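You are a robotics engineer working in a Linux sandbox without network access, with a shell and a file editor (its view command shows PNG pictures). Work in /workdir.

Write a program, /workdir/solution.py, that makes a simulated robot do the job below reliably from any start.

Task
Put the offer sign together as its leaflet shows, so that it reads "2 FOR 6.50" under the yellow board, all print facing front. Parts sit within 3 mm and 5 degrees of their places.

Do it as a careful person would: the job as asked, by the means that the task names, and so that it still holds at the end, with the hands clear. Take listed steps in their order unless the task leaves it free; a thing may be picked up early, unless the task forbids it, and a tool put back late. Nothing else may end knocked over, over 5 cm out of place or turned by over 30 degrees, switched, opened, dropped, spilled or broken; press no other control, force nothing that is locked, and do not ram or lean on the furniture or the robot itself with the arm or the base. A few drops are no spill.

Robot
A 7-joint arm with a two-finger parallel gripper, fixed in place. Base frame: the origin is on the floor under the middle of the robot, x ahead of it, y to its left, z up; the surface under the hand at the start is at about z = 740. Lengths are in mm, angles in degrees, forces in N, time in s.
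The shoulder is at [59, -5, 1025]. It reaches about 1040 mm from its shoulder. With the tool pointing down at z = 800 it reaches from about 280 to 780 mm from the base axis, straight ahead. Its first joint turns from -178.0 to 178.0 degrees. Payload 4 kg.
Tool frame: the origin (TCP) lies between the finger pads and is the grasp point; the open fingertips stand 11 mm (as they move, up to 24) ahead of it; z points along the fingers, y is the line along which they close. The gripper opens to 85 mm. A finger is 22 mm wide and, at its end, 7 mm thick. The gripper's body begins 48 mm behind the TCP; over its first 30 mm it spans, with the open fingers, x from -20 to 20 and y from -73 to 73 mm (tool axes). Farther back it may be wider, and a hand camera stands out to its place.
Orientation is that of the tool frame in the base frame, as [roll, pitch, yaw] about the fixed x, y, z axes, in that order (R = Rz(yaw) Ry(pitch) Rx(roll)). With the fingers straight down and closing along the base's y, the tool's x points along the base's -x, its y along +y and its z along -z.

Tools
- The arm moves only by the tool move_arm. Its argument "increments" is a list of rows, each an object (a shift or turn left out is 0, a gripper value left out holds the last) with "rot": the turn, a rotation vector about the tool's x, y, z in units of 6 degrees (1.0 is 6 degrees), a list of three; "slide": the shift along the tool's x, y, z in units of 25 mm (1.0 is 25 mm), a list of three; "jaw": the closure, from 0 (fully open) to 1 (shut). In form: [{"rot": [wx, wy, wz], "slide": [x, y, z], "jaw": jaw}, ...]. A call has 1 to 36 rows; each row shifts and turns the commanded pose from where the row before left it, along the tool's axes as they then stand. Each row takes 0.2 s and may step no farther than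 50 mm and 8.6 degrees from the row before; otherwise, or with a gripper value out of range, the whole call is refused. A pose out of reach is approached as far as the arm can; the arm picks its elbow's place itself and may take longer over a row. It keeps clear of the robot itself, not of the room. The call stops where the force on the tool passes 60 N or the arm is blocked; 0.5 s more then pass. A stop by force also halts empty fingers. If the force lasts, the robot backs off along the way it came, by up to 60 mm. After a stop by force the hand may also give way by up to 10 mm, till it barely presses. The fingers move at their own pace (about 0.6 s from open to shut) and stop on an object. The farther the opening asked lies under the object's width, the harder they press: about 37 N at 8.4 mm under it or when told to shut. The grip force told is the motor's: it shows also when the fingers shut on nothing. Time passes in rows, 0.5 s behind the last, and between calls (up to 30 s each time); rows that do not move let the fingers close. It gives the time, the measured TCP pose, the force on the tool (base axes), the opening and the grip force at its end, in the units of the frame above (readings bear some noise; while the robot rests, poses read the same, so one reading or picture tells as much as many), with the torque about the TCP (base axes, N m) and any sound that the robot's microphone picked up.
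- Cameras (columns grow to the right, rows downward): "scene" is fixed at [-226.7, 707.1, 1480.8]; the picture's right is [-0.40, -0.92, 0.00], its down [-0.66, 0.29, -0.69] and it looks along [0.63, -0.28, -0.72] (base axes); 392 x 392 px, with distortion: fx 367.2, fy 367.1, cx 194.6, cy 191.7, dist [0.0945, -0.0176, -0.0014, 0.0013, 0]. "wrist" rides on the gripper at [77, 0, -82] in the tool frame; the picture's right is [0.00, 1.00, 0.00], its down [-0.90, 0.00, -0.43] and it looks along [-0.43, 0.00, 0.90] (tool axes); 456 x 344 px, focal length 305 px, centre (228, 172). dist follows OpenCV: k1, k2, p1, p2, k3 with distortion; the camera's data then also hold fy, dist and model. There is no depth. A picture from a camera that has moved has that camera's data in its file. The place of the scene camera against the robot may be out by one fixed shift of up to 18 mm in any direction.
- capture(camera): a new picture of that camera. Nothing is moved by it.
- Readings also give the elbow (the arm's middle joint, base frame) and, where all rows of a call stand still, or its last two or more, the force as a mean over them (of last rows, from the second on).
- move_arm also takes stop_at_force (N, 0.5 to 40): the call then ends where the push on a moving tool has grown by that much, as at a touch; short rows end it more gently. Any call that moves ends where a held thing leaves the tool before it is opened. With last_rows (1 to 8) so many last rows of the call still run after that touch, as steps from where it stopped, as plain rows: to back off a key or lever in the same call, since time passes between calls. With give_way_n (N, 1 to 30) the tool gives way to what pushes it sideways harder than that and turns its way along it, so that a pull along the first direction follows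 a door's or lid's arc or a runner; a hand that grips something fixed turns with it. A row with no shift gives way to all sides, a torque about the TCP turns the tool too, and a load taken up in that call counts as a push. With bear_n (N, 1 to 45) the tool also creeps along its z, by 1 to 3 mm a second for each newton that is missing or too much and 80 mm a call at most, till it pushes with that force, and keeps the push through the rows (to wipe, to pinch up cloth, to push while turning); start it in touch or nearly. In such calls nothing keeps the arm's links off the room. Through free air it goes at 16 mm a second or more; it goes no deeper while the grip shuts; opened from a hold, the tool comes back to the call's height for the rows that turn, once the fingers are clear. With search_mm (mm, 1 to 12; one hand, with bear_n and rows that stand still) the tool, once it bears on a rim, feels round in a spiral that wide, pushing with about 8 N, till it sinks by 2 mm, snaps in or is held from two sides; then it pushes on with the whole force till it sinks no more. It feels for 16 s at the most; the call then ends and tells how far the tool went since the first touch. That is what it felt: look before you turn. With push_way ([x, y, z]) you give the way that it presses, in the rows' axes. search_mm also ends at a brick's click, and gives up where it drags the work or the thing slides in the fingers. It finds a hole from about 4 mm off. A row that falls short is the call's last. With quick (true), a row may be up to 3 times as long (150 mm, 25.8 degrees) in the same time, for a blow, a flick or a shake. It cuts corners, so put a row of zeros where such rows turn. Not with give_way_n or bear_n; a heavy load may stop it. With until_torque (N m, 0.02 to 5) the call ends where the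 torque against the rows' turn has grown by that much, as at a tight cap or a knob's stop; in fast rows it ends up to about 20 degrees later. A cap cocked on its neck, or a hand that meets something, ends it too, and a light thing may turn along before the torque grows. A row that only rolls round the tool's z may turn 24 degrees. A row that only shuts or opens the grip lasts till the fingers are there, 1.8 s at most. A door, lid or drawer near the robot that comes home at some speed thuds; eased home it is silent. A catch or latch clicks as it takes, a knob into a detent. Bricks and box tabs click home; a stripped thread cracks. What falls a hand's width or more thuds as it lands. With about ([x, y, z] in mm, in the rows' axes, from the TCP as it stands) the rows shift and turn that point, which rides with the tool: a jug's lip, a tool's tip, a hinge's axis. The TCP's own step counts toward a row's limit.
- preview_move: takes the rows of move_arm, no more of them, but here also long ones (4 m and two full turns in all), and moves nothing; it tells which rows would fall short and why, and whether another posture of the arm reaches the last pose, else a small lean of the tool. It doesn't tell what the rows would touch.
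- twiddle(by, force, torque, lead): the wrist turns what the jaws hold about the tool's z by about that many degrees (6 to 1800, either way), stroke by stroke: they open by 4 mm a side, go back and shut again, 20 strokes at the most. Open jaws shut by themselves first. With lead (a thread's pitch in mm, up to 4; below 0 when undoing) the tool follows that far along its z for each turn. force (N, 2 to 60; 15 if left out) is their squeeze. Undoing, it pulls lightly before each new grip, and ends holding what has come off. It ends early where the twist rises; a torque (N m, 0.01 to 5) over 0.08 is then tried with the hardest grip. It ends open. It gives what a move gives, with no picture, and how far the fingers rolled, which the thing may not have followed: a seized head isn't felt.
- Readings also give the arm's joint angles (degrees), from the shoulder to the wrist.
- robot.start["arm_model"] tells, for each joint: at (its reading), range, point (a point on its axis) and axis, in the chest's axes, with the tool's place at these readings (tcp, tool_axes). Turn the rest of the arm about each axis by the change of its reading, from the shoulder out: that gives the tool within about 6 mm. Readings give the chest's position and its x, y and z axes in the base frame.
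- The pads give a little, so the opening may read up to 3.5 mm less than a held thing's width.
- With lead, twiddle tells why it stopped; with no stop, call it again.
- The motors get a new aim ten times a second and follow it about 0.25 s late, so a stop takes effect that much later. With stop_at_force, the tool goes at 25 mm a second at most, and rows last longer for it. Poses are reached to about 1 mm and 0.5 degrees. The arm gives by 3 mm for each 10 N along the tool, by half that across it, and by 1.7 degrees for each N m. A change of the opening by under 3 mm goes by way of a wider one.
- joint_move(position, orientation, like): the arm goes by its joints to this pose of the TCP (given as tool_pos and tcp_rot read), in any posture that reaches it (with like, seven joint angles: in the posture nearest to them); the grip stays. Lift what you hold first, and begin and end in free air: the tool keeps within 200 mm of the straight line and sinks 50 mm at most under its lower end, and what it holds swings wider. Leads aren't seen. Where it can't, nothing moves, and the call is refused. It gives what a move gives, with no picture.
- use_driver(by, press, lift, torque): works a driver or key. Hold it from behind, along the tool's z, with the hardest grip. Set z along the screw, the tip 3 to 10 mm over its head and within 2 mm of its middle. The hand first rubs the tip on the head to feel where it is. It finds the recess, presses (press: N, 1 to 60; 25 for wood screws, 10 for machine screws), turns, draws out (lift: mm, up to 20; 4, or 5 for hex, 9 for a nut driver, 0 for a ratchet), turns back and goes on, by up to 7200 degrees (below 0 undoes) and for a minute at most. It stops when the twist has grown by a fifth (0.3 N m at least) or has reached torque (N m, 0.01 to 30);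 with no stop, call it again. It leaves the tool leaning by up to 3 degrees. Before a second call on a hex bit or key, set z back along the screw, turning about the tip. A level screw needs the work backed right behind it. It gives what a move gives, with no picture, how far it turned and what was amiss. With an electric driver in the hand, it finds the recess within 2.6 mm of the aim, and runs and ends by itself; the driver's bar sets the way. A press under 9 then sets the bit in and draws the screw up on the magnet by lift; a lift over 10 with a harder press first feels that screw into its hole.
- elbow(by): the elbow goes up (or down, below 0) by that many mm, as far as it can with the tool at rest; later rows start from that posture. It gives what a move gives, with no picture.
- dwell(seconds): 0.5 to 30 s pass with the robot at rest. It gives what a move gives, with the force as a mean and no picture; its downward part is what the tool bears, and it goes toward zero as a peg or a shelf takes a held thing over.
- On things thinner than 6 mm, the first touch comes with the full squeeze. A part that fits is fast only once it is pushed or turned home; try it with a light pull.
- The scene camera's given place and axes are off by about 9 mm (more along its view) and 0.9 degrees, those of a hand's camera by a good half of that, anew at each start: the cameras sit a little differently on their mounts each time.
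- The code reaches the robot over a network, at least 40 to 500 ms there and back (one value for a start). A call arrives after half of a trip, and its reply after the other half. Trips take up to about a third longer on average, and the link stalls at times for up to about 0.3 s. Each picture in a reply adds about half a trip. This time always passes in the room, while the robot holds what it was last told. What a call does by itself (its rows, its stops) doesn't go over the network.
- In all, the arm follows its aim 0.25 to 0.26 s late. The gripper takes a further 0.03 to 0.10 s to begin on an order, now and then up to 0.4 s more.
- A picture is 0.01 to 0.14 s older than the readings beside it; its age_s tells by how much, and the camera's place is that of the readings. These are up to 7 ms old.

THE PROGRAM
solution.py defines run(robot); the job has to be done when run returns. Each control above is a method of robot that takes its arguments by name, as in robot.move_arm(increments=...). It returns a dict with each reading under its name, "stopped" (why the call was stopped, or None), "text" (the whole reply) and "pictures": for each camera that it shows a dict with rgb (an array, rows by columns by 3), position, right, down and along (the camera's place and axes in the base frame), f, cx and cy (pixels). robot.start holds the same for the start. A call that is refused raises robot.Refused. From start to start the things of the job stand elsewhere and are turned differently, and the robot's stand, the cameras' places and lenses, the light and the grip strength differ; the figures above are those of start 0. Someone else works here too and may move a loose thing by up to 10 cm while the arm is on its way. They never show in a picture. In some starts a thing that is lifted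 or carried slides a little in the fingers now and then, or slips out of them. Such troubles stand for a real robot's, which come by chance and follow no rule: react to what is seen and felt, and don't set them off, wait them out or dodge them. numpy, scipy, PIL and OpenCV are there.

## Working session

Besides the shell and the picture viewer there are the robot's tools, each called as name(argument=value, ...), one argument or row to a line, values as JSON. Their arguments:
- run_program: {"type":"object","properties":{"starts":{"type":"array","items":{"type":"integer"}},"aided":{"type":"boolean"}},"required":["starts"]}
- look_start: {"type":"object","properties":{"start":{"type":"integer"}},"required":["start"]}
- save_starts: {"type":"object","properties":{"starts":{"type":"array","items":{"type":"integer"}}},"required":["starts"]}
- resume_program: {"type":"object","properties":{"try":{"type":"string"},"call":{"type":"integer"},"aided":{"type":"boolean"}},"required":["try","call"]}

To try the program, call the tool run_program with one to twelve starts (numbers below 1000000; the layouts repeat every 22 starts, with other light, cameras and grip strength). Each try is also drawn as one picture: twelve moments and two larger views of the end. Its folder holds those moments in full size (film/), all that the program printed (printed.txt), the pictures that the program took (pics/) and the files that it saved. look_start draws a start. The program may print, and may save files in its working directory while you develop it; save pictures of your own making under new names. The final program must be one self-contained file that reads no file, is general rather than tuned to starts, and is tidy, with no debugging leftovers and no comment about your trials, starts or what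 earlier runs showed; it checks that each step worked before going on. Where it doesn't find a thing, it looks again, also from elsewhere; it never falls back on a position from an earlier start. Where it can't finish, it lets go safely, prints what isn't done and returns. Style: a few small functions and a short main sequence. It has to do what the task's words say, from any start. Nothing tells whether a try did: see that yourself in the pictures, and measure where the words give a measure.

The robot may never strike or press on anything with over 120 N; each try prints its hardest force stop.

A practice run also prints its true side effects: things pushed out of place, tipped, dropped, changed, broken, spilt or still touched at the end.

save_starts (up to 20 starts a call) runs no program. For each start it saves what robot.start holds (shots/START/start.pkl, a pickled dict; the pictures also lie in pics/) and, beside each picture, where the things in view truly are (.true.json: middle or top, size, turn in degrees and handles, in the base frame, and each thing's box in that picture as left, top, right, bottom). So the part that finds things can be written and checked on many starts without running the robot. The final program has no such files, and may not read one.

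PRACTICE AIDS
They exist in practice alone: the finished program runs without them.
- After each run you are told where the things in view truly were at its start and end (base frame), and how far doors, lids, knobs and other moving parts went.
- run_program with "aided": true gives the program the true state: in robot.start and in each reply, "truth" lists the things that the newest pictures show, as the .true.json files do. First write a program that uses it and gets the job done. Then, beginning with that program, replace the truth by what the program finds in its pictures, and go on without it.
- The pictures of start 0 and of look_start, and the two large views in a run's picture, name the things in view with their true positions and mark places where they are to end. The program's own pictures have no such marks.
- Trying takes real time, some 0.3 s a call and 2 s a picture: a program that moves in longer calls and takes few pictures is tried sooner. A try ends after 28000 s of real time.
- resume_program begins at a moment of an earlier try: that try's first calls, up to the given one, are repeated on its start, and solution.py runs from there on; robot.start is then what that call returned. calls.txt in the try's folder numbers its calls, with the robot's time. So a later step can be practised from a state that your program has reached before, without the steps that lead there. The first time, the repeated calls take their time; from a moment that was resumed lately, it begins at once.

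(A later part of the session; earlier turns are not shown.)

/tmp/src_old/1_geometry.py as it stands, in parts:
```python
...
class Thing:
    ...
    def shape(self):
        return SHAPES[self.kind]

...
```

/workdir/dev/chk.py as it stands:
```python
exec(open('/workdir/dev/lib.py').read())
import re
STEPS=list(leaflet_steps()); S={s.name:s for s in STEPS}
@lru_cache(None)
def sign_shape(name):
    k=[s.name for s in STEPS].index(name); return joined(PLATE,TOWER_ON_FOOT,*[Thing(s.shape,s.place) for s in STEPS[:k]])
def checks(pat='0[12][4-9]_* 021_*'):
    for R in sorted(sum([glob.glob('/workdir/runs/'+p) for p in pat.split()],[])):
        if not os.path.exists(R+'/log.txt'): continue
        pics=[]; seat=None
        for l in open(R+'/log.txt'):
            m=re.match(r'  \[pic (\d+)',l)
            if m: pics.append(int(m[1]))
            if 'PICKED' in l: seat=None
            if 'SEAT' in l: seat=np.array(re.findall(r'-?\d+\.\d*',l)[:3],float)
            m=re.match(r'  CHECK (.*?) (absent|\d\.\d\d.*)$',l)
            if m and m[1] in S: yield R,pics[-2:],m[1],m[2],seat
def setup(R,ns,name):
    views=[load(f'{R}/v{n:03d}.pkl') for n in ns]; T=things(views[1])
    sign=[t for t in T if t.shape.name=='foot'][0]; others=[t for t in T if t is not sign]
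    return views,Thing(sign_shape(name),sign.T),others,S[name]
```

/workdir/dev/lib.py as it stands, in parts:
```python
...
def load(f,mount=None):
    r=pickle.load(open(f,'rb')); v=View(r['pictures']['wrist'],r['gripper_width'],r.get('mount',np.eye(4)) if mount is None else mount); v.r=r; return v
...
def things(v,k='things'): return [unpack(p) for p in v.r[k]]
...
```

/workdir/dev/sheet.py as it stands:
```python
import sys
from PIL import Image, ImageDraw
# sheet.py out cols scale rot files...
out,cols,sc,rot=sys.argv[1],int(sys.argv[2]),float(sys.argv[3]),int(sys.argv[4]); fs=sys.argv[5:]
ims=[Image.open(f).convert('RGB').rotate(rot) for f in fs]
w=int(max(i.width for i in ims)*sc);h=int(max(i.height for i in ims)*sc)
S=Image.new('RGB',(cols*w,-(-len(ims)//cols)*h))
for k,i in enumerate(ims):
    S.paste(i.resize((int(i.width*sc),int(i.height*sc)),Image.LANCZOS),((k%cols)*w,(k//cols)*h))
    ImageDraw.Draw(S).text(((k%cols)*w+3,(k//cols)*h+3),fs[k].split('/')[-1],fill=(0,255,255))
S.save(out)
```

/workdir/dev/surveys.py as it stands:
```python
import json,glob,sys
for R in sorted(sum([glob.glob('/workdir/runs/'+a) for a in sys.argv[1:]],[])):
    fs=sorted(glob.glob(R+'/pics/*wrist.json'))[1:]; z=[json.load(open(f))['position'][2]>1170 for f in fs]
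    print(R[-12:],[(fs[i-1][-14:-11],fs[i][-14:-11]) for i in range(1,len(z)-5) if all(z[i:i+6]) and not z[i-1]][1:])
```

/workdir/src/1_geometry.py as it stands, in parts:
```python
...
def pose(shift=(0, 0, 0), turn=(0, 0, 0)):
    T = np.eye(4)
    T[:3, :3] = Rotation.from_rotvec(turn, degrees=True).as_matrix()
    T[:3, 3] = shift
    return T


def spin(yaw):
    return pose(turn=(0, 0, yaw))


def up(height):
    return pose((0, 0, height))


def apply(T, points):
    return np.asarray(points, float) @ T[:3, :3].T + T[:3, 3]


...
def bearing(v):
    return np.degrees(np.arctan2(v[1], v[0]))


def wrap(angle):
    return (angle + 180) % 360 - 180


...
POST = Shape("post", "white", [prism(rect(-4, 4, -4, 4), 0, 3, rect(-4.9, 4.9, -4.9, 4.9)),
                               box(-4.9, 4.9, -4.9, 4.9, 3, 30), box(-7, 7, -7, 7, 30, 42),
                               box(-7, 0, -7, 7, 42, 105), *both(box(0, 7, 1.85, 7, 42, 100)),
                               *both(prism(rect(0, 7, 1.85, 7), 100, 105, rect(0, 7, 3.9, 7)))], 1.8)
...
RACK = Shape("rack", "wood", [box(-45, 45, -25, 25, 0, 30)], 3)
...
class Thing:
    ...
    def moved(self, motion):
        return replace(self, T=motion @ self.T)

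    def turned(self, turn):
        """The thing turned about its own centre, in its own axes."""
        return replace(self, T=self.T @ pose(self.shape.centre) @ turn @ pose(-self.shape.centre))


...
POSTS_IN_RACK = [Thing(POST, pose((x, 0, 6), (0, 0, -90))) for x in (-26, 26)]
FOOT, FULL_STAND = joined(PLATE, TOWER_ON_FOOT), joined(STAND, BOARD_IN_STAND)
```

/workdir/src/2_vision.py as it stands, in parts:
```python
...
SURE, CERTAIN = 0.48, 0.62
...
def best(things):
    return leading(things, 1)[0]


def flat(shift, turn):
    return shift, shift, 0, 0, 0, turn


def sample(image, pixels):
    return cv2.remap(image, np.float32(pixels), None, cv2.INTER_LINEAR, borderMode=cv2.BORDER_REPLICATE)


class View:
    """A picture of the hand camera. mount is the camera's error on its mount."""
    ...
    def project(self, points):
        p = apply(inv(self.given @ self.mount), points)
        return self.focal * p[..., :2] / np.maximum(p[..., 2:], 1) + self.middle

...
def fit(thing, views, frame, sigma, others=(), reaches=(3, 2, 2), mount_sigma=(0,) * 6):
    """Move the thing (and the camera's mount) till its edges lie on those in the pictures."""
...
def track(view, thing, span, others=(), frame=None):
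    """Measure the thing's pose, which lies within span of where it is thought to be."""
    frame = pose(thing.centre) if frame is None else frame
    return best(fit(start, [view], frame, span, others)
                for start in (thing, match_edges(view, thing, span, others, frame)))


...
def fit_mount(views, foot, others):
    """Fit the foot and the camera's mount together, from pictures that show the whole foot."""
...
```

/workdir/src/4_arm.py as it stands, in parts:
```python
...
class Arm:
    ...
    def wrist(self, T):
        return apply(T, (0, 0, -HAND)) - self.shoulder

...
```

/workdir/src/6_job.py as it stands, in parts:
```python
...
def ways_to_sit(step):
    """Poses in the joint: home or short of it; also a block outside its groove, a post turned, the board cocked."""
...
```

run_program(
  starts=[400,401,402,404,406,408,410,411,412,414,416,418],
)

```text
start 400: the program ran to its end; ended at 857 s after 321 calls; force stops 0; side effects: none; picture: runs/033_start400/film.png
truly, at the start (base frame, mm): sign foot middle [310.0, 491.0, 771.0], turned -59.0 degrees; figure two block middle [252.0, 347.0, 765.0], turned -96.0 degrees; word block middle [209.0, 424.0, 765.0], turned -125.0 degrees; figure six block middle [625.0, 497.0, 765.0], turned -46.0 degrees; figure five block middle [132.0, 615.0, 765.0], turned 126.0 degrees; figure zero block middle [197.0, 806.0, 765.0], turned 159.0 degrees; end piece middle [178.0, 704.0, 765.0], turned 109.0 degrees; grooved post middle [533.0, 401.0, 798.0], turned -104.0 degrees; grooved post middle [583.0, 389.0, 798.0], turned -104.0 degrees; offer board middle [404.0, 600.0, 785.0], turned -54.0 degrees; figure three block middle [483.0, 352.0, 765.0], turned -40.0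 degrees; post holder middle [558.0, 395.0, 755.0], turned -14.0 degrees; pen carton middle [559.0, 170.0, 749.0], turned 44.0 degrees; index tab carton middle [672.0, 276.0, 749.0], turned 49.0 degrees; brown mailer left inner wall middle [654.0, 118.0, 741.0], turned to 0.0 degrees (shut 90.0, open 0.0); brown mailer left wall top middle [677.0, 94.0, 741.0], turned to 0.0 degrees (shut 90.0, open 0.0)
truly, at the end (base frame, mm): sign foot middle [310.0, 491.0, 771.0], turned -59.0 degrees; figure two block middle [264.0, 566.0, 777.0], turned -59.0 degrees; word block middle [288.0, 526.0, 777.0], turned -59.0 degrees; figure six block middle [315.0, 482.0, 777.0], turned -59.0 degrees; figure five block middle [335.0, 448.0, 777.0], turned -59.0 degrees; figure zero block middle [353.0, 419.0, 777.0], turned -58.0 degrees; end piece middle [370.0, 393.0, 777.0], turned -58.0 degrees; grooved post middle [248.0, 592.0, 824.0], turned -58.0 degrees; grooved post middle [372.0, 389.0, 824.0], turned 122.0 degrees; offer board middle [310.0, 490.0, 853.0], turned -59.0 degrees; card holder middle [404.0, 600.0, 751.0], turned -54.0 degrees; figure eight block middle [158.0, 500.0, 765.0], turned -50.0 degrees; figure three block middle [483.0, 352.0, 765.0], turned -40.0 degrees
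truly, parts that move: brown mailer left inner wall turns from 90 (shut) to 0 (open) degrees: 0 at the start, 0 to 0 on the way, 0 at the end; brown mailer left wall top turns from 90 (shut) to 0 (open) degrees: 0 at the start, 0 to 0 on the way, 0 at the end; brown mailer left front ear turns from 90 (shut) to 0 (open) degrees: -0 at the start, -0 to -0 on the way, -0 at the end; brown mailer front wall turns from 90 (shut) to 0 (open) degrees: 0 at the start, 0 to 0 on the way, 0 at the end; brown mailer left outer wall turns from 90 (shut) to 0 (open) degrees: -0 at the start, -0 to -0 on the way, -0 at the end; brown mailer left back ear turns from 90 (shut) to 0 (open) degrees: 0 at the start, 0 to 0 on the way, 0 at the end

start 401: the program ran to its end; ended at 850 s after 329 calls; force stops 0; side effects: none; picture: runs/033_start401/film.png
truly, at the start (base frame, mm): sign foot middle [234.0, 532.0, 771.0], turned -29.0 degrees; figure two block middle [402.0, 420.0, 765.0], turned -77.0 degrees; word block middle [518.0, 294.0, 765.0], turned -131.0 degrees; figure six block middle [479.0, 204.0, 765.0], turned 119.0 degrees; figure five block middle [246.0, 355.0, 765.0], turned 58.0 degrees; figure zero block middle [239.0, 727.0, 765.0], turned -150.0 degrees; end piece middle [180.0, 433.0, 765.0], turned -81.0 degrees; grooved post middle [496.0, 458.0, 798.0], turned -117.0 degrees; grooved post middle [543.0, 435.0, 798.0], turned -117.0 degrees; offer board middle [375.0, 572.0, 785.0], turned -41.0 degrees; figure three block middle [447.0, 316.0, 765.0], turned -40.0 degrees; pen carton middle [523.0, 134.0, 749.0], turned 44.0 degrees; post holder middle [519.0, 447.0, 755.0], turned -27.0 degrees; index tab carton middle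 [636.0, 240.0, 749.0], turned 49.0 degrees; card holder middle [375.0, 572.0, 751.0], turned -41.0 degrees; figure eight block middle [122.0, 465.0, 765.0], turned -50.0 degrees
truly, at the end (base frame, mm): sign foot middle [234.0, 532.0, 771.0], turned -29.0 degrees; figure two block middle [156.0, 575.0, 777.0], turned -29.0 degrees; word block middle [197.0, 553.0, 777.0], turned -29.0 degrees; figure six block middle [242.0, 528.0, 777.0], turned -29.0 degrees; figure five block middle [276.0, 509.0, 777.0], turned -29.0 degrees; figure zero block middle [306.0, 493.0, 777.0], turned -28.0 degrees; end piece middle [334.0, 478.0, 777.0], turned -29.0 degrees; grooved post middle [130.0, 589.0, 824.0], turned -29.0 degrees; grooved post middle [338.0, 476.0, 824.0], turned 151.0 degrees; offer board middle [233.0, 533.0, 853.0], turned -29.0 degrees; figure eight block middle [122.0, 465.0, 765.0], turned -50.0 degrees; card holder middle [376.0, 573.0, 751.0], turned -41.0 degrees; sign leaflet middle [481.0, 764.0, 873.0], turned -33.0 degrees
truly, parts that move: brown mailer left outer wall turns from 90 (shut) to 0 (open) degrees: -0 at the start, -0 to -0 on the way, -0 at the end; brown mailer left front ear turns from 90 (shut) to 0 (open) degrees: -0 at the start, -0 to -0 on the way, -0 at the end; brown mailer left wall top turns from 90 (shut) to 0 (open) degrees: 0 at the start, 0 to 0 on the way, 0 at the end; brown mailer left inner wall turns from 90 (shut) to 0 (open) degrees: 0 at the start, 0 to 0 on the way, 0 at the end; brown mailer left back ear turns from 90 (shut) to 0 (open) degrees: 0 at the start, 0 to 0 on the way, 0 at the end

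start 402: the program ran to its end; ended at 1150 s after 424 calls; force stops 0; side effects: none; picture: runs/033_start402/film.png
truly, at the start (base frame, mm): sign foot middle [309.0, 444.0, 771.0], turned 140.0 degrees; figure two block middle [374.0, 194.0, 765.0], turned 136.0 degrees; word block middle [299.0, 262.0, 765.0], turned 174.0 degrees; figure six block middle [501.0, 399.0, 765.0], turned 117.0 degrees; figure five block middle [169.0, 568.0, 765.0], turned -79.0 degrees; figure zero block middle [239.0, 788.0, 765.0], turned 67.0 degrees; end piece middle [216.0, 696.0, 765.0], turned 70.0 degrees; grooved post middle [583.0, 375.0, 798.0], turned -167.0 degrees; grooved post middle [595.0, 325.0, 798.0], turned -167.0 degrees; offer board middle [436.0, 579.0, 785.0], turned -30.0 degrees; figure eight block middle [157.0, 430.0, 765.0], turned -50.0 degrees; card holder middle [435.0, 578.0, 751.0], turned -30.0 degrees
truly, at the end (base frame, mm): sign foot middle [309.0, 444.0, 771.0], turned 140.0 degrees; figure two block middle [376.0, 387.0, 777.0], turned 139.0 degrees; word block middle [341.0, 417.0, 777.0], turned 139.0 degrees; figure six block middle [302.0, 450.0, 777.0], turned 140.0 degrees; figure five block middle [271.0, 476.0, 777.0], turned 139.0 degrees; figure zero block middle [245.0, 498.0, 777.0], turned 140.0 degrees; end piece middle [221.0, 518.0, 777.0], turned 140.0 degrees; grooved post middle [218.0, 521.0, 824.0], turned -40.0 degrees; grooved post middle [400.0, 367.0, 824.0], turned 140.0 degrees; offer board middle [310.0, 443.0, 853.0], turned 140.0 degrees; card holder middle [436.0, 580.0, 751.0], turned -30.0 degrees; sign leaflet middle [531.0, 736.0, 873.0], turned -41.0 degrees; figure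 eight block middle [160.0, 430.0, 765.0], turned -50.0 degrees
truly, parts that move: brown mailer left inner wall turns from 90 (shut) to 0 (open) degrees: 0 at the start, 0 to 0 on the way, 0 at the end; brown mailer left wall top turns from 90 (shut) to 0 (open) degrees: 0 at the start, 0 to 0 on the way, 0 at the end; brown mailer left back ear turns from 90 (shut) to 0 (open) degrees: 0 at the start, 0 to 0 on the way, 0 at the end; brown mailer left outer wall turns from 90 (shut) to 0 (open) degrees: -0 at the start, -0 to -0 on the way, -0 at the end
Setback: the arm stopped on its way (stopped in row 28: the held thing left the tool; the commanded pose is now the measured one).

start 404: the program ran to its end; ended at 1181 s after 416 calls; force stops 0; side effects: none; picture: runs/033_start404/film.png
truly, at the start (base frame, mm): sign foot middle [329.0, 315.0, 771.0], turned 140.0 degrees; figure two block middle [523.0, 87.0, 765.0], turned -165.0 degrees; word block middle [195.0, 530.0, 765.0], turned -166.0 degrees; figure six block middle [205.0, 262.0, 765.0], turned 161.0 degrees; figure five block middle [368.0, 609.0, 765.0], turned -134.0 degrees; figure zero block middle [125.0, 476.0, 765.0], turned 34.0 degrees; end piece middle [397.0, 372.0, 765.0], turned -82.0 degrees; grooved post middle [563.0, 270.0, 798.0], turned -166.0 degrees; grooved post middle [575.0, 219.0, 798.0], turned -166.0 degrees; offer board middle [407.0, 478.0, 785.0], turned -45.0 degrees; figure three block middle [482.0, 210.0, 765.0], turned -40.0 degrees; pen carton middle [559.0, 28.0, 749.0], turned 44.0 degrees; post holder middle [569.0, 244.0, 755.0], turned -76.0 degrees; index tab carton middle [672.0, 134.0, 749.0], turned 49.0 degrees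; brown mailer left inner wall middle [654.0, -24.0, 741.0], turned to 0.0 degrees (shut 90.0, open 0.0); brown mailer left wall top middle [677.0, -47.0, 741.0], turned to 0.0 degrees (shut 90.0, open 0.0)
truly, at the end (base frame, mm): sign foot middle [322.0, 264.0, 771.0], turned 139.0 degrees; figure two block middle [389.0, 207.0, 777.0], turned 140.0 degrees; word block middle [354.0, 237.0, 777.0], turned 139.0 degrees; figure six block middle [315.0, 271.0, 777.0], turned 139.0 degrees; figure five block middle [285.0, 296.0, 777.0], turned 139.0 degrees; figure zero block middle [259.0, 319.0, 777.0], turned 139.0 degrees; end piece middle [236.0, 339.0, 777.0], turned 139.0 degrees; grooved post middle [412.0, 187.0, 824.0], turned 139.0 degrees; grooved post middle [232.0, 342.0, 824.0], turned -40.0 degrees; offer board middle [323.0, 264.0, 853.0], turned 139.0 degrees; sign leaflet middle [586.0, 633.0, 873.0], turned -49.0 degrees; card holder middle [407.0, 478.0, 751.0], turned -45.0 degrees
truly, parts that move: brown mailer left inner wall turns from 90 (shut) to 0 (open) degrees: 0 at the start, 0 to 0 on the way, 0 at the end; brown mailer left wall top turns from 90 (shut) to 0 (open) degrees: 0 at the start, 0 to 0 on the way, 0 at the end; brown mailer left front ear turns from 90 (shut) to 0 (open) degrees: -0 at the start, -0 to -0 on the way, -0 at the end; brown mailer left outer wall turns from 90 (shut) to 0 (open) degrees: -0 at the start, -0 to -0 on the way, -0 at the end; brown mailer left back ear turns from 90 (shut) to 0 (open) degrees: 0 at the start, 0 to 0 on the way, 0 at the end
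Setback: the foot is not where it was.
Setback: the part "6." is not to be found.

start 406: the program ran to its end; ended at 1296 s after 481 calls; force stops 0; side effects: none; picture: runs/033_start406/film.png
truly, at the start (base frame, mm): sign foot middle [286.0, 481.0, 771.0], turned -43.0 degrees; figure two block middle [371.0, 244.0, 765.0], turned 164.0 degrees; word block middle [153.0, 662.0, 765.0], turned -130.0 degrees; figure six block middle [489.0, 232.0, 765.0], turned 79.0 degrees; figure five block middle [156.0, 396.0, 765.0], turned -39.0 degrees; figure zero block middle [281.0, 659.0, 765.0], turned -156.0 degrees; end piece middle [249.0, 777.0, 765.0], turned -176.0 degrees; grooved post middle [532.0, 515.0, 798.0], turned -153.0 degrees; grooved post middle [556.0, 469.0, 798.0], turned -153.0 degrees; offer board middle [376.0, 524.0, 785.0], turned -40.0 degrees; figure eight block middle [122.0, 465.0, 765.0], turned -50.0 degrees
truly, at the end (base frame, mm): sign foot middle [285.0, 480.0, 771.0], turned -43.0 degrees; figure two block middle [221.0, 541.0, 777.0], turned -43.0 degrees; word block middle [254.0, 509.0, 777.0], turned -43.0 degrees; figure six block middle [292.0, 475.0, 777.0], turned -43.0 degrees; figure five block middle [320.0, 448.0, 777.0], turned -43.0 degrees; figure zero block middle [345.0, 424.0, 777.0], turned -43.0 degrees; end piece middle [368.0, 403.0, 777.0], turned -43.0 degrees; grooved post middle [371.0, 400.0, 824.0], turned 137.0 degrees; grooved post middle [198.0, 561.0, 824.0], turned -43.0 degrees; offer board middle [285.0, 480.0, 853.0], turned -43.0 degrees; card holder middle [376.0, 524.0, 751.0], turned -41.0 degrees; figure eight block middle [122.0, 465.0, 765.0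], turned -50.0 degrees; sign leaflet middle [558.0, 722.0, 873.0], turned -43.0 degrees
truly, parts that move: brown mailer left inner wall turns from 90 (shut) to 0 (open) degrees: 0 at the start, 0 to 0 on the way, 0 at the end; brown mailer left wall top turns from 90 (shut) to 0 (open) degrees: 0 at the start, 0 to 0 on the way, 0 at the end; brown mailer left back ear turns from 90 (shut) to 0 (open) degrees: 0 at the start, 0 to 0 on the way, 0 at the end; brown mailer left outer wall turns from 90 (shut) to 0 (open) degrees: -0 at the start, -0 to -0 on the way, -0 at the end
Setback: the arm stopped on its way (stopped in row 12: the held thing left the tool; the commanded pose is now the measured one).
Setback: the arm stopped on its way (stopped in row 9: the held thing left the tool; the commanded pose is now the measured one).

start 408: the program ran to its end; ended at 851 s after 318 calls; force stops 0; side effects: none; picture: runs/033_start408/film.png
truly, at the start (base frame, mm): sign foot middle [315.0, 533.0, 771.0], turned -46.0 degrees; figure two block middle [270.0, 414.0, 765.0], turned 79.0 degrees; word block middle [120.0, 688.0, 765.0], turned 140.0 degrees; figure six block middle [605.0, 388.0, 765.0], turned -132.0 degrees; figure five block middle [46.0, 678.0, 765.0], turned -21.0 degrees; figure zero block middle [73.0, 555.0, 765.0], turned 0.0 degrees; end piece middle [238.0, 698.0, 765.0], turned 51.0 degrees; grooved post middle [518.0, 489.0, 798.0], turned -142.0 degrees; grooved post middle [550.0, 448.0, 798.0], turned -142.0 degrees; offer board middle [384.0, 629.0, 785.0], turned -59.0 degrees; figure three block middle [483.0, 352.0, 765.0], turned -40.0 degrees; figure eight block middle [158.0, 500.0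, 765.0], turned -50.0 degrees; post holder middle [534.0, 468.0, 755.0], turned -52.0 degrees; pen carton middle [559.0, 170.0, 749.0], turned 44.0 degrees
truly, at the end (base frame, mm): sign foot middle [315.0, 533.0, 771.0], turned -46.0 degrees; figure two block middle [254.0, 596.0, 777.0], turned -46.0 degrees; word block middle [286.0, 563.0, 777.0], turned -46.0 degrees; figure six block middle [322.0, 526.0, 777.0], turned -46.0 degrees; figure five block middle [350.0, 498.0, 777.0], turned -46.0 degrees; figure zero block middle [374.0, 473.0, 777.0], turned -46.0 degrees; end piece middle [395.0, 450.0, 777.0], turned -46.0 degrees; grooved post middle [233.0, 618.0, 824.0], turned -46.0 degrees; grooved post middle [398.0, 447.0, 824.0], turned 134.0 degrees; offer board middle [315.0, 533.0, 853.0], turned -46.0 degrees; card holder middle [385.0, 630.0, 751.0], turned -59.0 degrees; figure eight block middle [158.0, 500.0, 765.0], turned -50.0 degrees; sign leaflet middle [537.0, 743.0, 873.0], turned -51.0 degrees
truly, parts that move: brown mailer left inner wall turns from 90 (shut) to 0 (open) degrees: 0 at the start, 0 to 0 on the way, 0 at the end; brown mailer left wall top turns from 90 (shut) to 0 (open) degrees: 0 at the start, 0 to 0 on the way, 0 at the end; brown mailer left outer wall turns from 90 (shut) to 0 (open) degrees: -0 at the start, -0 to -0 on the way, -0 at the end; brown mailer left back ear turns from 90 (shut) to 0 (open) degrees: 0 at the start, 0 to 0 on the way, 0 at the end; brown mailer left front ear turns from 90 (shut) to 0 (open) degrees: -0 at the start, -0 to -0 on the way, -0 at the end

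start 410: the program ran to its end; ended at 2809 s after 1061 calls; force stops 0; side effects: none; picture: runs/033_start410/film.png
truly, at the start (base frame, mm): sign foot middle [243.0, 586.0, 771.0], turned 126.0 degrees; figure two block middle [451.0, 306.0, 765.0], turned -116.0 degrees; word block middle [236.0, 421.0, 765.0], turned 22.0 degrees; figure six block middle [341.0, 325.0, 765.0], turned -34.0 degrees; figure five block middle [18.0, 660.0, 765.0], turned 113.0 degrees; figure zero block middle [83.0, 697.0, 765.0], turned 148.0 degrees; end piece middle [209.0, 821.0, 765.0], turned 32.0 degrees; grooved post middle [473.0, 499.0, 798.0], turned -111.0 degrees; grooved post middle [521.0, 480.0, 798.0], turned -111.0 degrees; offer board middle [381.0, 683.0, 785.0], turned -56.0 degrees; figure eight block middle [122.0, 536.0, 765.0], turned -50.0 degrees
truly, at the end (base frame, mm): sign foot middle [244.0, 586.0, 771.0], turned 126.0 degrees; figure two block middle [296.0, 516.0, 777.0], turned 126.0 degrees; word block middle [268.0, 553.0, 777.0], turned 126.0 degrees; figure six block middle [238.0, 595.0, 777.0], turned 126.0 degrees; figure five block middle [215.0, 627.0, 777.0], turned 126.0 degrees; figure zero block middle [194.0, 654.0, 777.0], turned 126.0 degrees; end piece middle [176.0, 680.0, 777.0], turned 126.0 degrees; grooved post middle [314.0, 490.0, 824.0], turned 126.0 degrees; grooved post middle [173.0, 683.0, 824.0], turned 36.0 degrees; offer board middle [597.0, 344.0, 758.0], turned 176.0 degrees; figure eight block middle [122.0, 536.0, 765.0], turned -50.0 degrees; card holder middle [380.0, 683.0, 751.0], turned -56.0 degrees
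truly, parts that move: brown mailer left inner wall turns from 90 (shut) to 0 (open) degrees: 0 at the start, 0 to 0 on the way, 0 at the end; brown mailer left wall top turns from 90 (shut) to 0 (open) degrees: 0 at the start, 0 to 0 on the way, 0 at the end; brown mailer left back ear turns from 90 (shut) to 0 (open) degrees: 0 at the start, 0 to 0 on the way, 0 at the end; brown mailer left outer wall turns from 90 (shut) to 0 (open) degrees: -0 at the start, -0 to -0 on the way, -0 at the end; brown mailer left lid wing turns from 90 (shut) to 0 (open) degrees: 0 at the start, 0 to 0 on the way, 0 at the end
Setback: the arm stopped on its way (stopped in row 13: the held thing left the tool; the commanded pose is now the measured one).
Setback: the part "end piece" is not to be found.
Setback: the arm stopped on its way (stopped in row 5: the held thing left the tool; the commanded pose is now the measured one).
Setback: the board does not enter its joint.
Setback: the board does not enter its joint.
Setback: the board does not enter its joint.
Setback: the board does not enter its joint.
Setback: the arm stopped on its way (stopped in row 24: the held thing left the tool; the commanded pose is now the measured one).
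Setback: the arm stopped on its way (stopped in row 3: the force on the tool changed by as much as was asked; the commanded pose now lies on the row's line, as far along as the tool got).
Not in place: ['board']. Reason: the arm stopped on its way (stopped in row 3: the force on the tool changed by as much as was asked; the commanded pose now lies on the row's line, as far along as the tool got).

start 411: the program ran to its end; ended at 903 s after 320 calls; force stops 0; side effects: none; picture: runs/033_start411/film.png
truly, at the start (base frame, mm): sign foot middle [258.0, 534.0, 771.0], turned 134.0 degrees; figure two block middle [374.0, 325.0, 765.0], turned 60.0 degrees; word block middle [432.0, 230.0, 765.0], turned 171.0 degrees; figure six block middle [349.0, 582.0, 765.0], turned -24.0 degrees; figure five block middle [230.0, 794.0, 765.0], turned 126.0 degrees; figure zero block middle [-2.0, 635.0, 765.0], turned 63.0 degrees; end piece middle [286.0, 673.0, 765.0], turned -174.0 degrees; grooved post middle [462.0, 492.0, 798.0], turned -160.0 degrees; grooved post middle [479.0, 443.0, 798.0], turned -160.0 degrees; offer board middle [393.0, 666.0, 785.0], turned -42.0 degrees; figure three block middle [447.0, 387.0, 765.0], turned -40.0 degrees; pen carton middle [523.0, 205.0, 749.0], turned 44.0 degrees; post holder middle [470.0, 468.0, 755.0], turned -70.0 degrees; brown mailer left inner wall middle [618.0, 153.0, 741.0], turned to 0.0 degrees (shut 90.0, open 0.0); index tab carton middle [636.0, 311.0, 749.0], turned 49.0 degrees; brown mailer left wall top middle [642.0, 130.0, 741.0], turned to 0.0 degrees (shut 90.0, open 0.0)
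truly, at the end (base frame, mm): sign foot middle [258.0, 534.0, 771.0], turned 134.0 degrees; figure two block middle [318.0, 471.0, 777.0], turned 133.0 degrees; word block middle [286.0, 505.0, 777.0], turned 134.0 degrees; figure six block middle [251.0, 542.0, 777.0], turned 134.0 degrees; figure five block middle [223.0, 570.0, 777.0], turned 134.0 degrees; figure zero block middle [200.0, 596.0, 777.0], turned 133.0 degrees; end piece middle [178.0, 618.0, 777.0], turned 134.0 degrees; grooved post middle [340.0, 449.0, 824.0], turned 133.0 degrees; grooved post middle [175.0, 622.0, 824.0], turned -46.0 degrees; offer board middle [256.0, 536.0, 853.0], turned 134.0 degrees; figure eight block middle [122.0, 536.0, 765.0], turned -50.0 degrees; card holder middle [399.0, 672.0, 751.0], turned -42.0 degrees
truly, parts that move: brown mailer left inner wall turns from 90 (shut) to 0 (open) degrees: 0 at the start, 0 to 0 on the way, 0 at the end; brown mailer left wall top turns from 90 (shut) to 0 (open) degrees: 0 at the start, 0 to 0 on the way, 0 at the end; brown mailer left outer wall turns from 90 (shut) to 0 (open) degrees: -0 at the start, -0 to -0 on the way, -0 at the end; brown mailer left front ear turns from 90 (shut) to 0 (open) degrees: -0 at the start, -0 to -0 on the way, -0 at the end; brown mailer left back ear turns from 90 (shut) to 0 (open) degrees: 0 at the start, 0 to 0 on the way, 0 at the end

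start 412: the program ran to its end; ended at 768 s after 284 calls; force stops 0; side effects: none; picture: runs/033_start412/film.png
truly, at the start (base frame, mm): sign foot middle [259.0, -507.0, 771.0], turned -139.0 degrees; figure two block middle [69.0, -536.0, 765.0], turned 44.0 degrees; word block middle [21.0, -634.0, 765.0], turned 145.0 degrees; figure six block middle [-103.0, -667.0, 765.0], turned -117.0 degrees; figure five block middle [480.0, -462.0, 765.0], turned 129.0 degrees; figure zero block middle [552.0, -415.0, 765.0], turned 102.0 degrees; end piece middle [156.0, -488.0, 765.0], turned 112.0 degrees; grooved post middle [193.0, -718.0, 798.0], turned 107.0 degrees; grooved post middle [143.0, -734.0, 798.0], turned 107.0 degrees; offer board middle [344.0, -593.0, 785.0], turned -120.0 degrees; figure eight block middle [218.0, -370.0, 765.0], turned -140.0 degrees; card holder middle [343.0, -593.0, 751.0], turned -120.0 degrees; figure three block middle [69.0, -695.0, 765.0], turned -130.0 degrees; post holder middle [168.0, -726.0, 755.0], turned -163.0 degrees
truly, at the end (base frame, mm): sign foot middle [259.0, -507.0, 771.0], turned -139.0 degrees; figure two block middle [326.0, -449.0, 777.0], turned -139.0 degrees; word block middle [291.0, -479.0, 777.0], turned -139.0 degrees; figure six block middle [253.0, -513.0, 777.0], turned -139.0 degrees; figure five block middle [223.0, -540.0, 777.0], turned -138.0 degrees; figure zero block middle [197.0, -562.0, 777.0], turned -138.0 degrees; end piece middle [174.0, -583.0, 777.0], turned -139.0 degrees; grooved post middle [171.0, -586.0, 824.0], turned 41.0 degrees; grooved post middle [349.0, -429.0, 824.0], turned -138.0 degrees; offer board middle [260.0, -508.0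, 853.0], turned -138.0 degrees; card holder middle [344.0, -593.0, 751.0], turned -120.0 degrees; sign leaflet middle [482.0, -713.0, 873.0], turned -136.0 degrees; figure eight block middle [218.0, -370.0, 765.0], turned -140.0 degrees; post holder middle [168.0, -726.0, 755.0], turned -162.0 degrees
truly, parts that move: brown mailer left inner wall turns from 90 (shut) to 0 (open) degrees: 0 at the start, 0 to 0 on the way, 0 at the end

start 414: the program ran to its end; ended at 848 s after 317 calls; force stops 0; side effects: none; picture: runs/033_start414/film.png
truly, at the start (base frame, mm): sign foot middle [298.0, 526.0, 771.0], turned -46.0 degrees; figure two block middle [348.0, 331.0, 765.0], turned 12.0 degrees; word block middle [190.0, 358.0, 765.0], turned -111.0 degrees; figure six block middle [235.0, 427.0, 765.0], turned 139.0 degrees; figure five block middle [-2.0, 569.0, 765.0], turned -125.0 degrees; figure zero block middle [330.0, 740.0, 765.0], turned -148.0 degrees; end piece middle [210.0, 699.0, 765.0], turned 5.0 degrees; grooved post middle [532.0, 480.0, 798.0], turned -159.0 degrees; grooved post middle [551.0, 432.0, 798.0], turned -159.0 degrees; offer board middle [372.0, 584.0, 785.0], turned -45.0 degrees; figure eight block middle [122.0, 465.0, 765.0], turned -50.0 degrees
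truly, at the end (base frame, mm): sign foot middle [298.0, 526.0, 771.0], turned -46.0 degrees; figure two block middle [237.0, 590.0, 777.0], turned -46.0 degrees; word block middle [269.0, 557.0, 777.0], turned -47.0 degrees; figure six block middle [305.0, 519.0, 777.0], turned -46.0 degrees; figure five block middle [332.0, 491.0, 777.0], turned -46.0 degrees; figure zero block middle [356.0, 466.0, 777.0], turned -47.0 degrees; end piece middle [377.0, 444.0, 777.0], turned -46.0 degrees; grooved post middle [380.0, 440.0, 824.0], turned 134.0 degrees; grooved post middle [216.0, 612.0, 824.0], turned -47.0 degrees; offer board middle [298.0, 527.0, 853.0], turned -46.0 degrees; card holder middle [372.0, 584.0, 751.0], turned -45.0 degrees; sign leaflet middle [521.0, 757.0, 873.0], turned -43.0 degrees; figure eight block middle [122.0, 465.0, 765.0], turned -50.0 degrees
truly, parts that move: brown mailer left inner wall turns from 90 (shut) to 0 (open) degrees: 0 at the start, 0 to 0 on the way, 0 at the end; brown mailer left wall top turns from 90 (shut) to 0 (open) degrees: 0 at the start, 0 to 0 on the way, 0 at the end; brown mailer left back ear turns from 90 (shut) to 0 (open) degrees: 0 at the start, 0 to 0 on the way, 0 at the end; brown mailer left outer wall turns from 90 (shut) to 0 (open) degrees: -0 at the start, -0 to -0 on the way, -0 at the end

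start 416: the program ran to its end; ended at 1303 s after 425 calls; force stops 0; side effects: none; picture: runs/033_start416/film.png
truly, at the start (base frame, mm): sign foot middle [280.0, 463.0, 771.0], turned -44.0 degrees; figure two block middle [174.0, 308.0, 765.0], turned 161.0 degrees; word block middle [383.0, 113.0, 765.0], turned -10.0 degrees; figure six block middle [590.0, 425.0, 765.0], turned 118.0 degrees; figure five block middle [61.0, 504.0, 765.0], turned -135.0 degrees; figure zero block middle [126.0, 656.0, 765.0], turned 27.0 degrees; end piece middle [261.0, 366.0, 765.0], turned -166.0 degrees; grooved post middle [462.0, 313.0, 798.0], turned -107.0 degrees; grooved post middle [512.0, 298.0, 798.0], turned -107.0 degrees; offer board middle [390.0, 488.0, 785.0], turned -52.0 degrees; figure eight block middle [122.0, 394.0, 765.0], turned -50.0 degrees; card holder middle [389.0, 488.0, 751.0], turned -52.0 degrees; figure three block middle [447.0, 245.0, 765.0], turned -40.0 degrees; post holder middle [487.0, 306.0, 755.0], turned -17.0 degrees; sign leaflet middle [442.0, 690.0, 873.0], turned -51.0 degrees
truly, at the end (base frame, mm): sign foot middle [280.0, 462.0, 771.0], turned -44.0 degrees; figure two block middle [217.0, 524.0, 777.0], turned -44.0 degrees; word block middle [250.0, 492.0, 777.0], turned -44.0 degrees; figure six block middle [287.0, 456.0, 777.0], turned -44.0 degrees; figure five block middle [315.0, 429.0, 777.0], turned -45.0 degrees; figure zero block middle [339.0, 405.0, 777.0], turned -45.0 degrees; end piece middle [361.0, 384.0, 777.0], turned -45.0 degrees; grooved post middle [364.0, 380.0, 824.0], turned 136.0 degrees; grooved post middle [195.0, 546.0, 824.0], turned -44.0 degrees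; offer board middle [280.0, 462.0, 853.0], turned -44.0 degrees; sign leaflet middle [442.0, 690.0, 873.0], turned -51.0 degrees; card holder middle [391.0, 489.0, 751.0], turned -52.0 degrees
truly, parts that move: brown mailer left outer wall turns from 90 (shut) to 0 (open) degrees: -0 at the start, -0 to -0 on the way, -0 at the end; brown mailer left wall top turns from 90 (shut) to 0 (open) degrees: 0 at the start, 0 to 0 on the way, 0 at the end; brown mailer left front ear turns from 90 (shut) to 0 (open) degrees: -0 at the start, -0 to -0 on the way, -0 at the end; brown mailer left inner wall turns from 90 (shut) to 0 (open) degrees: 0 at the start, 0 to 0 on the way, 0 at the end; brown mailer left back ear turns from 90 (shut) to 0 (open) degrees: 0 at the start, 0 to 0 on the way, 0 at the end
Setback: the arm stopped on its way (stopped in row 12: the held thing left the tool; the commanded pose is now the measured one).

start 418: the program ran to its end; ended at 852 s after 307 calls; force stops 0; side effects: none; picture: runs/033_start418/film.png
truly, at the start (base frame, mm): sign foot middle [332.0, 477.0, 771.0], turned -47.0 degrees; figure two block middle [219.0, 327.0, 765.0], turned -30.0 degrees; word block middle [214.0, 633.0, 765.0], turned 27.0 degrees; figure six block middle [576.0, 226.0, 765.0], turned -29.0 degrees; figure five block middle [445.0, 593.0, 765.0], turned 152.0 degrees; figure zero block middle [317.0, 328.0, 765.0], turned -178.0 degrees; end piece middle [99.0, 563.0, 765.0], turned -49.0 degrees; grooved post middle [556.0, 491.0, 798.0], turned -136.0 degrees; grooved post middle [592.0, 454.0, 798.0], turned -136.0 degrees; offer board middle [432.0, 512.0, 785.0], turned -44.0 degrees; figure eight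 block middle [158.0, 430.0, 765.0], turned -50.0 degrees
truly, at the end (base frame, mm): sign foot middle [332.0, 477.0, 771.0], turned -47.0 degrees; figure two block middle [272.0, 541.0, 777.0], turned -47.0 degrees; word block middle [304.0, 508.0, 777.0], turned -47.0 degrees; figure six block middle [338.0, 470.0, 777.0], turned -47.0 degrees; figure five block middle [365.0, 441.0, 777.0], turned -47.0 degrees; figure zero block middle [388.0, 416.0, 777.0], turned -47.0 degrees; end piece middle [409.0, 393.0, 777.0], turned -47.0 degrees; grooved post middle [252.0, 564.0, 824.0], turned -47.0 degrees; grooved post middle [412.0, 390.0, 824.0], turned 133.0 degrees; offer board middle [332.0, 477.0, 853.0], turned -47.0 degrees; card holder middle [432.0, 511.0, 751.0], turned -44.0 degrees; sign leaflet middle [530.0, 745.0, 873.0], turned -48.0 degrees; figure eight block middle [158.0, 430.0, 765.0], turned -50.0 degrees
truly, parts that move: brown mailer left inner wall turns from 90 (shut) to 0 (open) degrees: 0 at the start, 0 to 0 on the way, 0 at the end; brown mailer left wall top turns from 90 (shut) to 0 (open) degrees: 0 at the start, 0 to 0 on the way, 0 at the end; brown mailer left back ear turns from 90 (shut) to 0 (open) degrees: 0 at the start, 0 to 0 on the way, 0 at the end; brown mailer left outer wall turns from 90 (shut) to 0 (open) degrees: -0 at the start, -0 to -0 on the way, -0 at the end
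```

```bash
cd /workdir && python3 dev/surveys.py '033_start410'; sed -n '/^def read_post/,/^def [a-z_]*(.*$/p' src/3_print.py | head -30; python3 - <<'E'
import json,glob,numpy as np
o=[]
for f in sorted(glob.glob('/workdir/runs/033_start410/pics/*wrist.json'),key=lambda f:int(f.split('/')[-1].split('_')[0])):
    n=int(f.split('/')[-1].split('_')[0]); d=json.load(open(f)); p,a=np.array(d['position']),np.array(d['along'])
    if 440<n<760 and p[2]<1170: o.append('%d:%d@%d,%d'%(n,p[2],*(p+a*(790-p[2])/a[2])[:2]))
print(' '.join(o))
E
```

```text
033_start410 [('077', '089'), ('239', '250'), ('305', '311'), ('476', '485'), ('600', '607'), ('768', '775'), ('905', '912')]
def read_post(view, post):
    """The standing post, turned so that its groove is where its top shows a dark notch."""
    notch = [[(4, y, 105) for y in (-2, 0, 2)]]
    return min((post.turned(spin(yaw)) for yaw in range(0, 360, 90)),
               key=lambda turned: sample(view.image, view.project(apply(turned.T, notch))).sum())


def read_board(view, board, flip=spin(180)):
450:1022@133,650 452:1059@189,662 456:1009@149,666 461:1001@190,660 471:1023@136,652 473:1058@187,661 476:1007@195,698 505:1028@135,646 507:1065@189,660 509:1080@394,690 512:968@381,683 518:1084@240,504 525:1086@240,507 532:1084@241,508 538:1086@240,502 544:1086@241,506 551:1085@239,502 557:1083@240,503 563:1085@239,502 569:1085@240,503 575:1082@240,504 582:1085@243,502 588:1085@241,508 594:1084@241,506 600:1083@247,509 626:1085@241,506 632:1084@241,501 646:1109@201,547 649:1154@267,558 652:1030@203,643 658:1072@231,517 664:1074@230,517 676:1109@203,546 679:1157@270,557 682:1021@227,610 688:1047@218,537 694:1052@217,539 700:1051@218,538 706:1048@216,538 712:1050@218,538 719:1051@216,539 725:1050@218,537 731:1048@217,538 737:1052@217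,536 743:1050@217,536 749:1051@217,537 756:1050@217,538
```

```bash
cd /workdir && P=runs/033_start410/pics; python3 dev/sheet.py /tmp/s.png 3 1.0 0 $P/452_wrist.png $P/471_wrist.png $P/473_wrist.png $P/476_wrist.png $P/505_wrist.png $P/507_wrist.png
```

```text
(no output)
```

View /tmp/s.png

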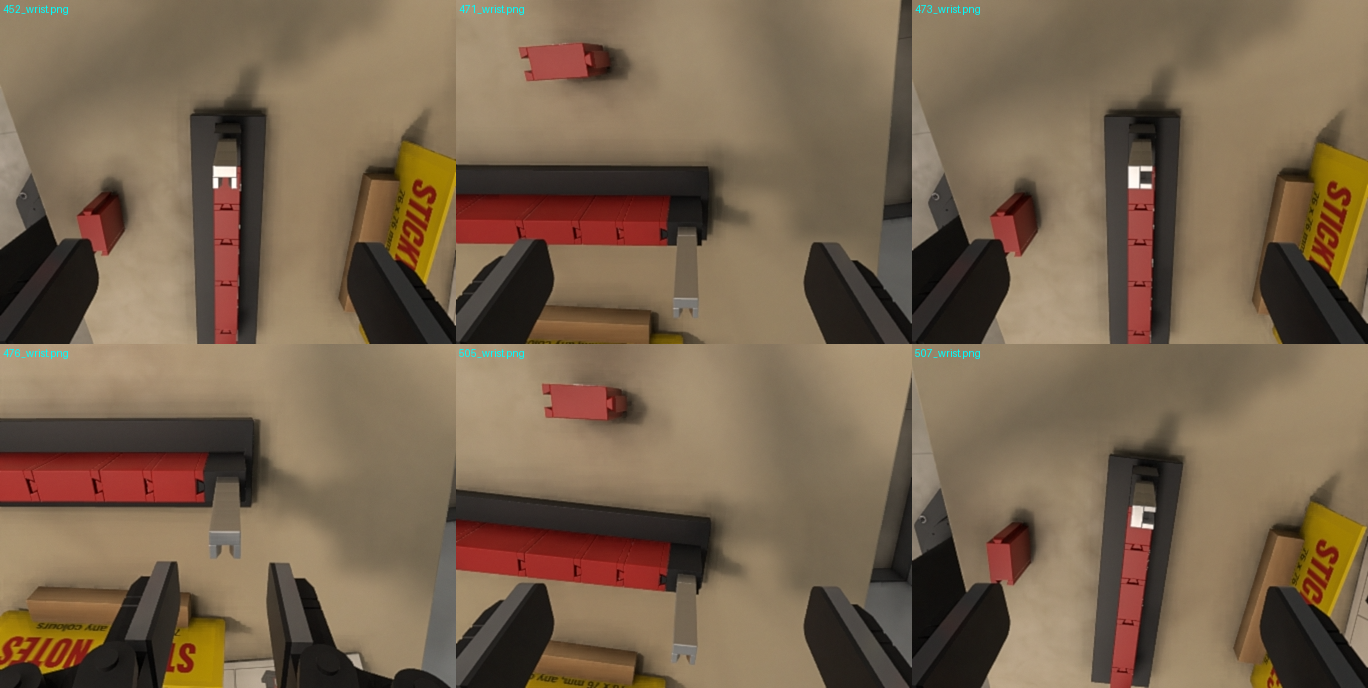

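```bash
cd /workdir && cat > dev/raw.py <<'E'
exec(open('/workdir/dev/chk.py').read())
from PIL import Image
class Run:
    def __init__(s,name,x,y,yaw):
        s.R='/workdir/runs/'+name+'/pics/'; s.ns=sorted(int(f.split('/')[-1].split('_')[0]) for f in glob.glob(s.R+'*wrist.json')); s.M=pose()
        foot=Thing(FOOT,pose((x,y,740),(0,0,yaw))); views=[s.V(n) for n in s.ns[10:16]]
        foot,views[0].mount=fit_mount(views[:4],foot,[])
        s.foot=fit(foot,views,foot.T,flat(5,1),[],(5,4,3,2,2),(5,5,5,.6,.6,.6)); s.M=views[0].mount
    def J(s,n): return json.load(open(s.R+'%03d_wrist.json'%n))
    def V(s,n,opening=85):
        d=s.J(n); d['rgb']=np.array(Image.open(s.R+'%03d_wrist.png'%n).convert('RGB')); v=View(d,opening,s.M); v.r={'pictures':{'wrist':d}}; return v
    def pairs(s,name):
        st=S[name]; c=Thing(st.shape,s.foot.T@st.place).centre; d0=190+st.shape.size.max()/2
        P={n:np.array(s.J(n)['position'])-c for n in s.ns}
        return [(a,b) for a,b in zip(s.ns[25:],s.ns[26:]) if abs(norm(P[a])-norm(P[b]))<6 and -17<norm(P[a])-d0<35 and norm(P[a]-P[b])>40 and abs(norm(P[b][:2])/norm(P[b])-.18)<.12]
def fitted(views,sign,others,step,sig=None):
    part=Thing(step.shape,sign.T@step.place); sign=track(views[1],sign,flat(8,2),others+[part],part.T); place=sign.T@step.place
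    return place,[fit(Thing(step.shape,place@T),views,place@pose(step.shape.centre),(2,1,2,1,1,1),others+[sign],(4,3,2)) for T in ways_to_sit(step)]
E
cat > dev/c14.py <<'E'
exec(open('/workdir/dev/raw.py').read())
from multiprocessing import Pool
def cols(views,post): return np.array([[sample(v.image,v.project(apply(post.turned(spin(a)).T,[[(x,y,105) for x in (3,5) for y in (-2,0,2)]])))[0] for a in range(0,360,90)] for v in views])
def res(tag,views,place,P):
    p=best(P); k=round(bearing((inv(place)@p.T)[:,0])/90); return tag,p.score,k%4,cols(views,p.turned(spin(-90*k)))
def one(c):
    R,ns,name,old,seat=c; views,sign,others,step=setup(R,ns,name)
    return res((R[-12:],ns,name),views,*fitted(views,sign,others,step))
def rack(a):
    R,n=a; v=load(f'{R}/v{n:03d}.pkl'); r=[t for t in things(v) if t.shape is RACK][0]; r=track(v,r,flat(5,3),[t for t in things(v) if t.shape is not RACK]); out=[]
    for post in POSTS_IN_RACK:
        post=post.moved(r.T); p=best(track(v,post.turned(spin(yaw)),(0.6,0.6,0,2,2,4),[r],post.T@up(15)) for yaw in range(0,360,90))
        tr=[t for t in json.load(open('/workdir/shots/%d/pics/000_scene.true.json'%(int(R.split('start')[1])%22)))['things'] if 'grooved post' in t['name']][0]
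        yaw=[x for k,x in tr.items() if 'turn' in k][0]; k=round(wrap(bearing(p.T[:,0])-yaw)/90)
        if p.score>SURE: out.append(((R[-12:],n,'rack'),p.score,k%4,cols([v],p.turned(spin(-90*k)))))
    return out
A=[]
for R in glob.glob('/workdir/runs/02[5-9]_*')+glob.glob('/workdir/runs/032_*'):
    if os.path.exists(R+'/log.txt'): A+=[(R,int(n)) for n in re.findall(r'\[pic (\d+) .*\n    track rack',open(R+'/log.txt').read())]
with Pool(2) as p: O=p.map(one,[c for c in checks('02[5-9]_* 032_*') if S[c[2]].shape is POST and c[3]!='absent'])+sum(p.map(rack,A),[])
r=Run('033_start410',243,586,126)
for name in 'left post','right post':
    for ns in r.pairs(name):
        views=[r.V(n) for n in ns]; O.append(res(('410',ns,name),views,*fitted(views,Thing(sign_shape(name),r.foot.T),[],S[name])))
pickle.dump(O,open('/tmp/posts.pkl','wb'))
E
time python3 dev/c14.py && cat > dev/c15.py <<'E'
import pickle,numpy as np
np.set_printoptions(precision=0,suppress=True)
O=pickle.load(open('/tmp/posts.pkl','rb')); M=[]
for tag,s,k,c in O:
    m=c.mean(2); dark=m[0].sum(1).argmin(); odd=np.linalg.norm(m-np.median(m,1)[:,None],axis=2); o=odd.sum(0); t=np.sort(o)
    M.append((t[-1]/t[-2],tag,odd))
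    if k or dark or o.argmax() or tag[0]=='410': print(tag,'%.2f'%s,'edge',k,'dark',dark,'odd',o.argmax(),o)
print(len(O))
for m in sorted(M,key=lambda m:m[0])[:6]: print('%.1f'%m[0],m[1],m[2].round().tolist())
E
python3 dev/c15.py
```

```text
multiprocessing.pool.RemoteTraceback: 
"""
Traceback (most recent call last):
  File "/workdir/dev/c14.py", line 14, in rack
    yaw=[x for k,x in tr.items() if 'turn' in k][0]; k=round(wrap(bearing(p.T[:,0])-yaw)/90)
        ~~~~~~~~~~~~~~~~~~~~~~~~~~~~~~~~~~~~~~~~^^^
IndexError: list index out of range
"""

The above exception was the direct cause of the following exception:

Traceback (most recent call last):
  File "/workdir/dev/c14.py", line 20, in <module>
    with Pool(2) as p: O=p.map(one,[c for c in checks('02[5-9]_* 032_*') if S[c[2]].shape is POST and c[3]!='absent'])+sum(p.map(rack,A),[])
                                                                                                                           ~~~~~^^^^^^^^
IndexError: list index out of range

real	0m41.327s
user	1m15.574s
sys	0m1.202s
python3.13: can't open file '/workdir/dev/c15.py': [Errno 2] No such file or directory
```

```bash
cd /workdir && python3 -c "
import json
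print([t for t in json.load(open('shots/15/pics/000_scene.true.json'))['things'] if 'grooved post' in t['name']][0])"
sed -i "s/if 'turn' in k\]/if 'turn' in k or 'yaw' in k]/" dev/c14.py; python3 dev/c14.py 2>&1 | tail -3; cat > dev/c15.py <<'E'
import pickle,numpy as np
np.set_printoptions(precision=0,suppress=True)
O=pickle.load(open('/tmp/posts.pkl','rb')); M=[]
for tag,s,k,c in O:
    m=c.mean(2); dark=m[0].sum(1).argmin(); odd=np.linalg.norm(m-np.median(m,1)[:,None],axis=2); o=odd.sum(0); t=np.sort(o)
    M.append((t[-1]/t[-2],tag,odd))
    if k or dark or o.argmax() or tag[0]=='410': print(tag,'%.2f'%s,'edge',k,'dark',dark,'odd',o.argmax(),o)
print(len(O))
for m in sorted(M,key=lambda m:m[0])[:6]: print('%.1f'%m[0],m[1],m[2].round().tolist())
E
python3 dev/c15.py | head -50
```

```text
{'name': 'grooved post', 'centre': [462.0, 492.0, 798.0], 'size': [14.0, 14.0, 105.0], 'yaw': -160.0, 'tilt': 0, 'foot_top_z': [746.0, 851.0], 'box': [171, 129, 178, 153]}
('026_start255', [147, 148], 'left post') 0.73 edge 1 dark 1 odd 1 [  7. 161.   8.  33.]
('026_start273', [84, 85], 'left post') 0.71 edge 0 dark 3 odd 0 [116.  35.  14.  17.]
('027_start283', [90, 91], 'right post') 0.81 edge 2 dark 2 odd 2 [ 39.  15. 206.  15.]
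('026_start254', 100, 'rack') 0.67 edge 3 dark 0 odd 0 [41.  9.  4.  5.]
('027_start283', 78, 'rack') 0.74 edge 2 dark 0 odd 0 [123.   3.  19.   3.]
('028_start305', 70, 'rack') 0.75 edge 2 dark 0 odd 0 [105.   6.  18.   6.]
('028_start305', 75, 'rack') 0.73 edge 2 dark 0 odd 0 [116.   2.  13.   2.]
('026_start261', 88, 'rack') 0.65 edge 2 dark 0 odd 0 [125.   4.   6.   4.]
('410', (426, 430), 'left post') 0.74 edge 0 dark 0 odd 0 [313.  14. 136.  14.]
('410', (512, 518), 'left post') 0.40 edge 0 dark 0 odd 0 [129.   1.  55.   1.]
('410', (450, 452), 'right post') 0.74 edge 0 dark 0 odd 0 [215.  32. 100.  21.]
('410', (471, 473), 'right post') 0.77 edge 1 dark 1 odd 1 [  8. 243.   6. 122.]
('410', (505, 507), 'right post') 0.78 edge 1 dark 2 odd 1 [ 19. 222.  21. 102.]
310
1.2 ('028_start294', [63, 64], 'left post') [[68.0, 15.0, 18.0, 15.0], [85.0, 3.0, 107.0, 3.0]]
1.6 ('027_start279', [70, 71], 'right post') [[59.0, 6.0, 15.0, 6.0], [145.0, 3.0, 110.0, 3.0]]
1.8 ('028_start294', [68, 69], 'right post') [[50.0, 17.0, 7.0, 7.0], [178.0, 5.0, 120.0, 5.0]]
1.9 ('025_start250', [69, 70], 'right post') [[19.0, 28.0, 13.0, 13.0], [185.0, 11.0, 96.0, 11.0]]
1.9 ('029_start301', [76, 77], 'left post') [[79.0, 12.0, 26.0, 12.0], [167.0, 7.0, 105.0, 7.0]]
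2.0 ('027_start278', [79, 80], 'right post') [[82.0, 10.0, 9.0, 9.0], [155.0, 3.0, 112.0, 3.0]]
```

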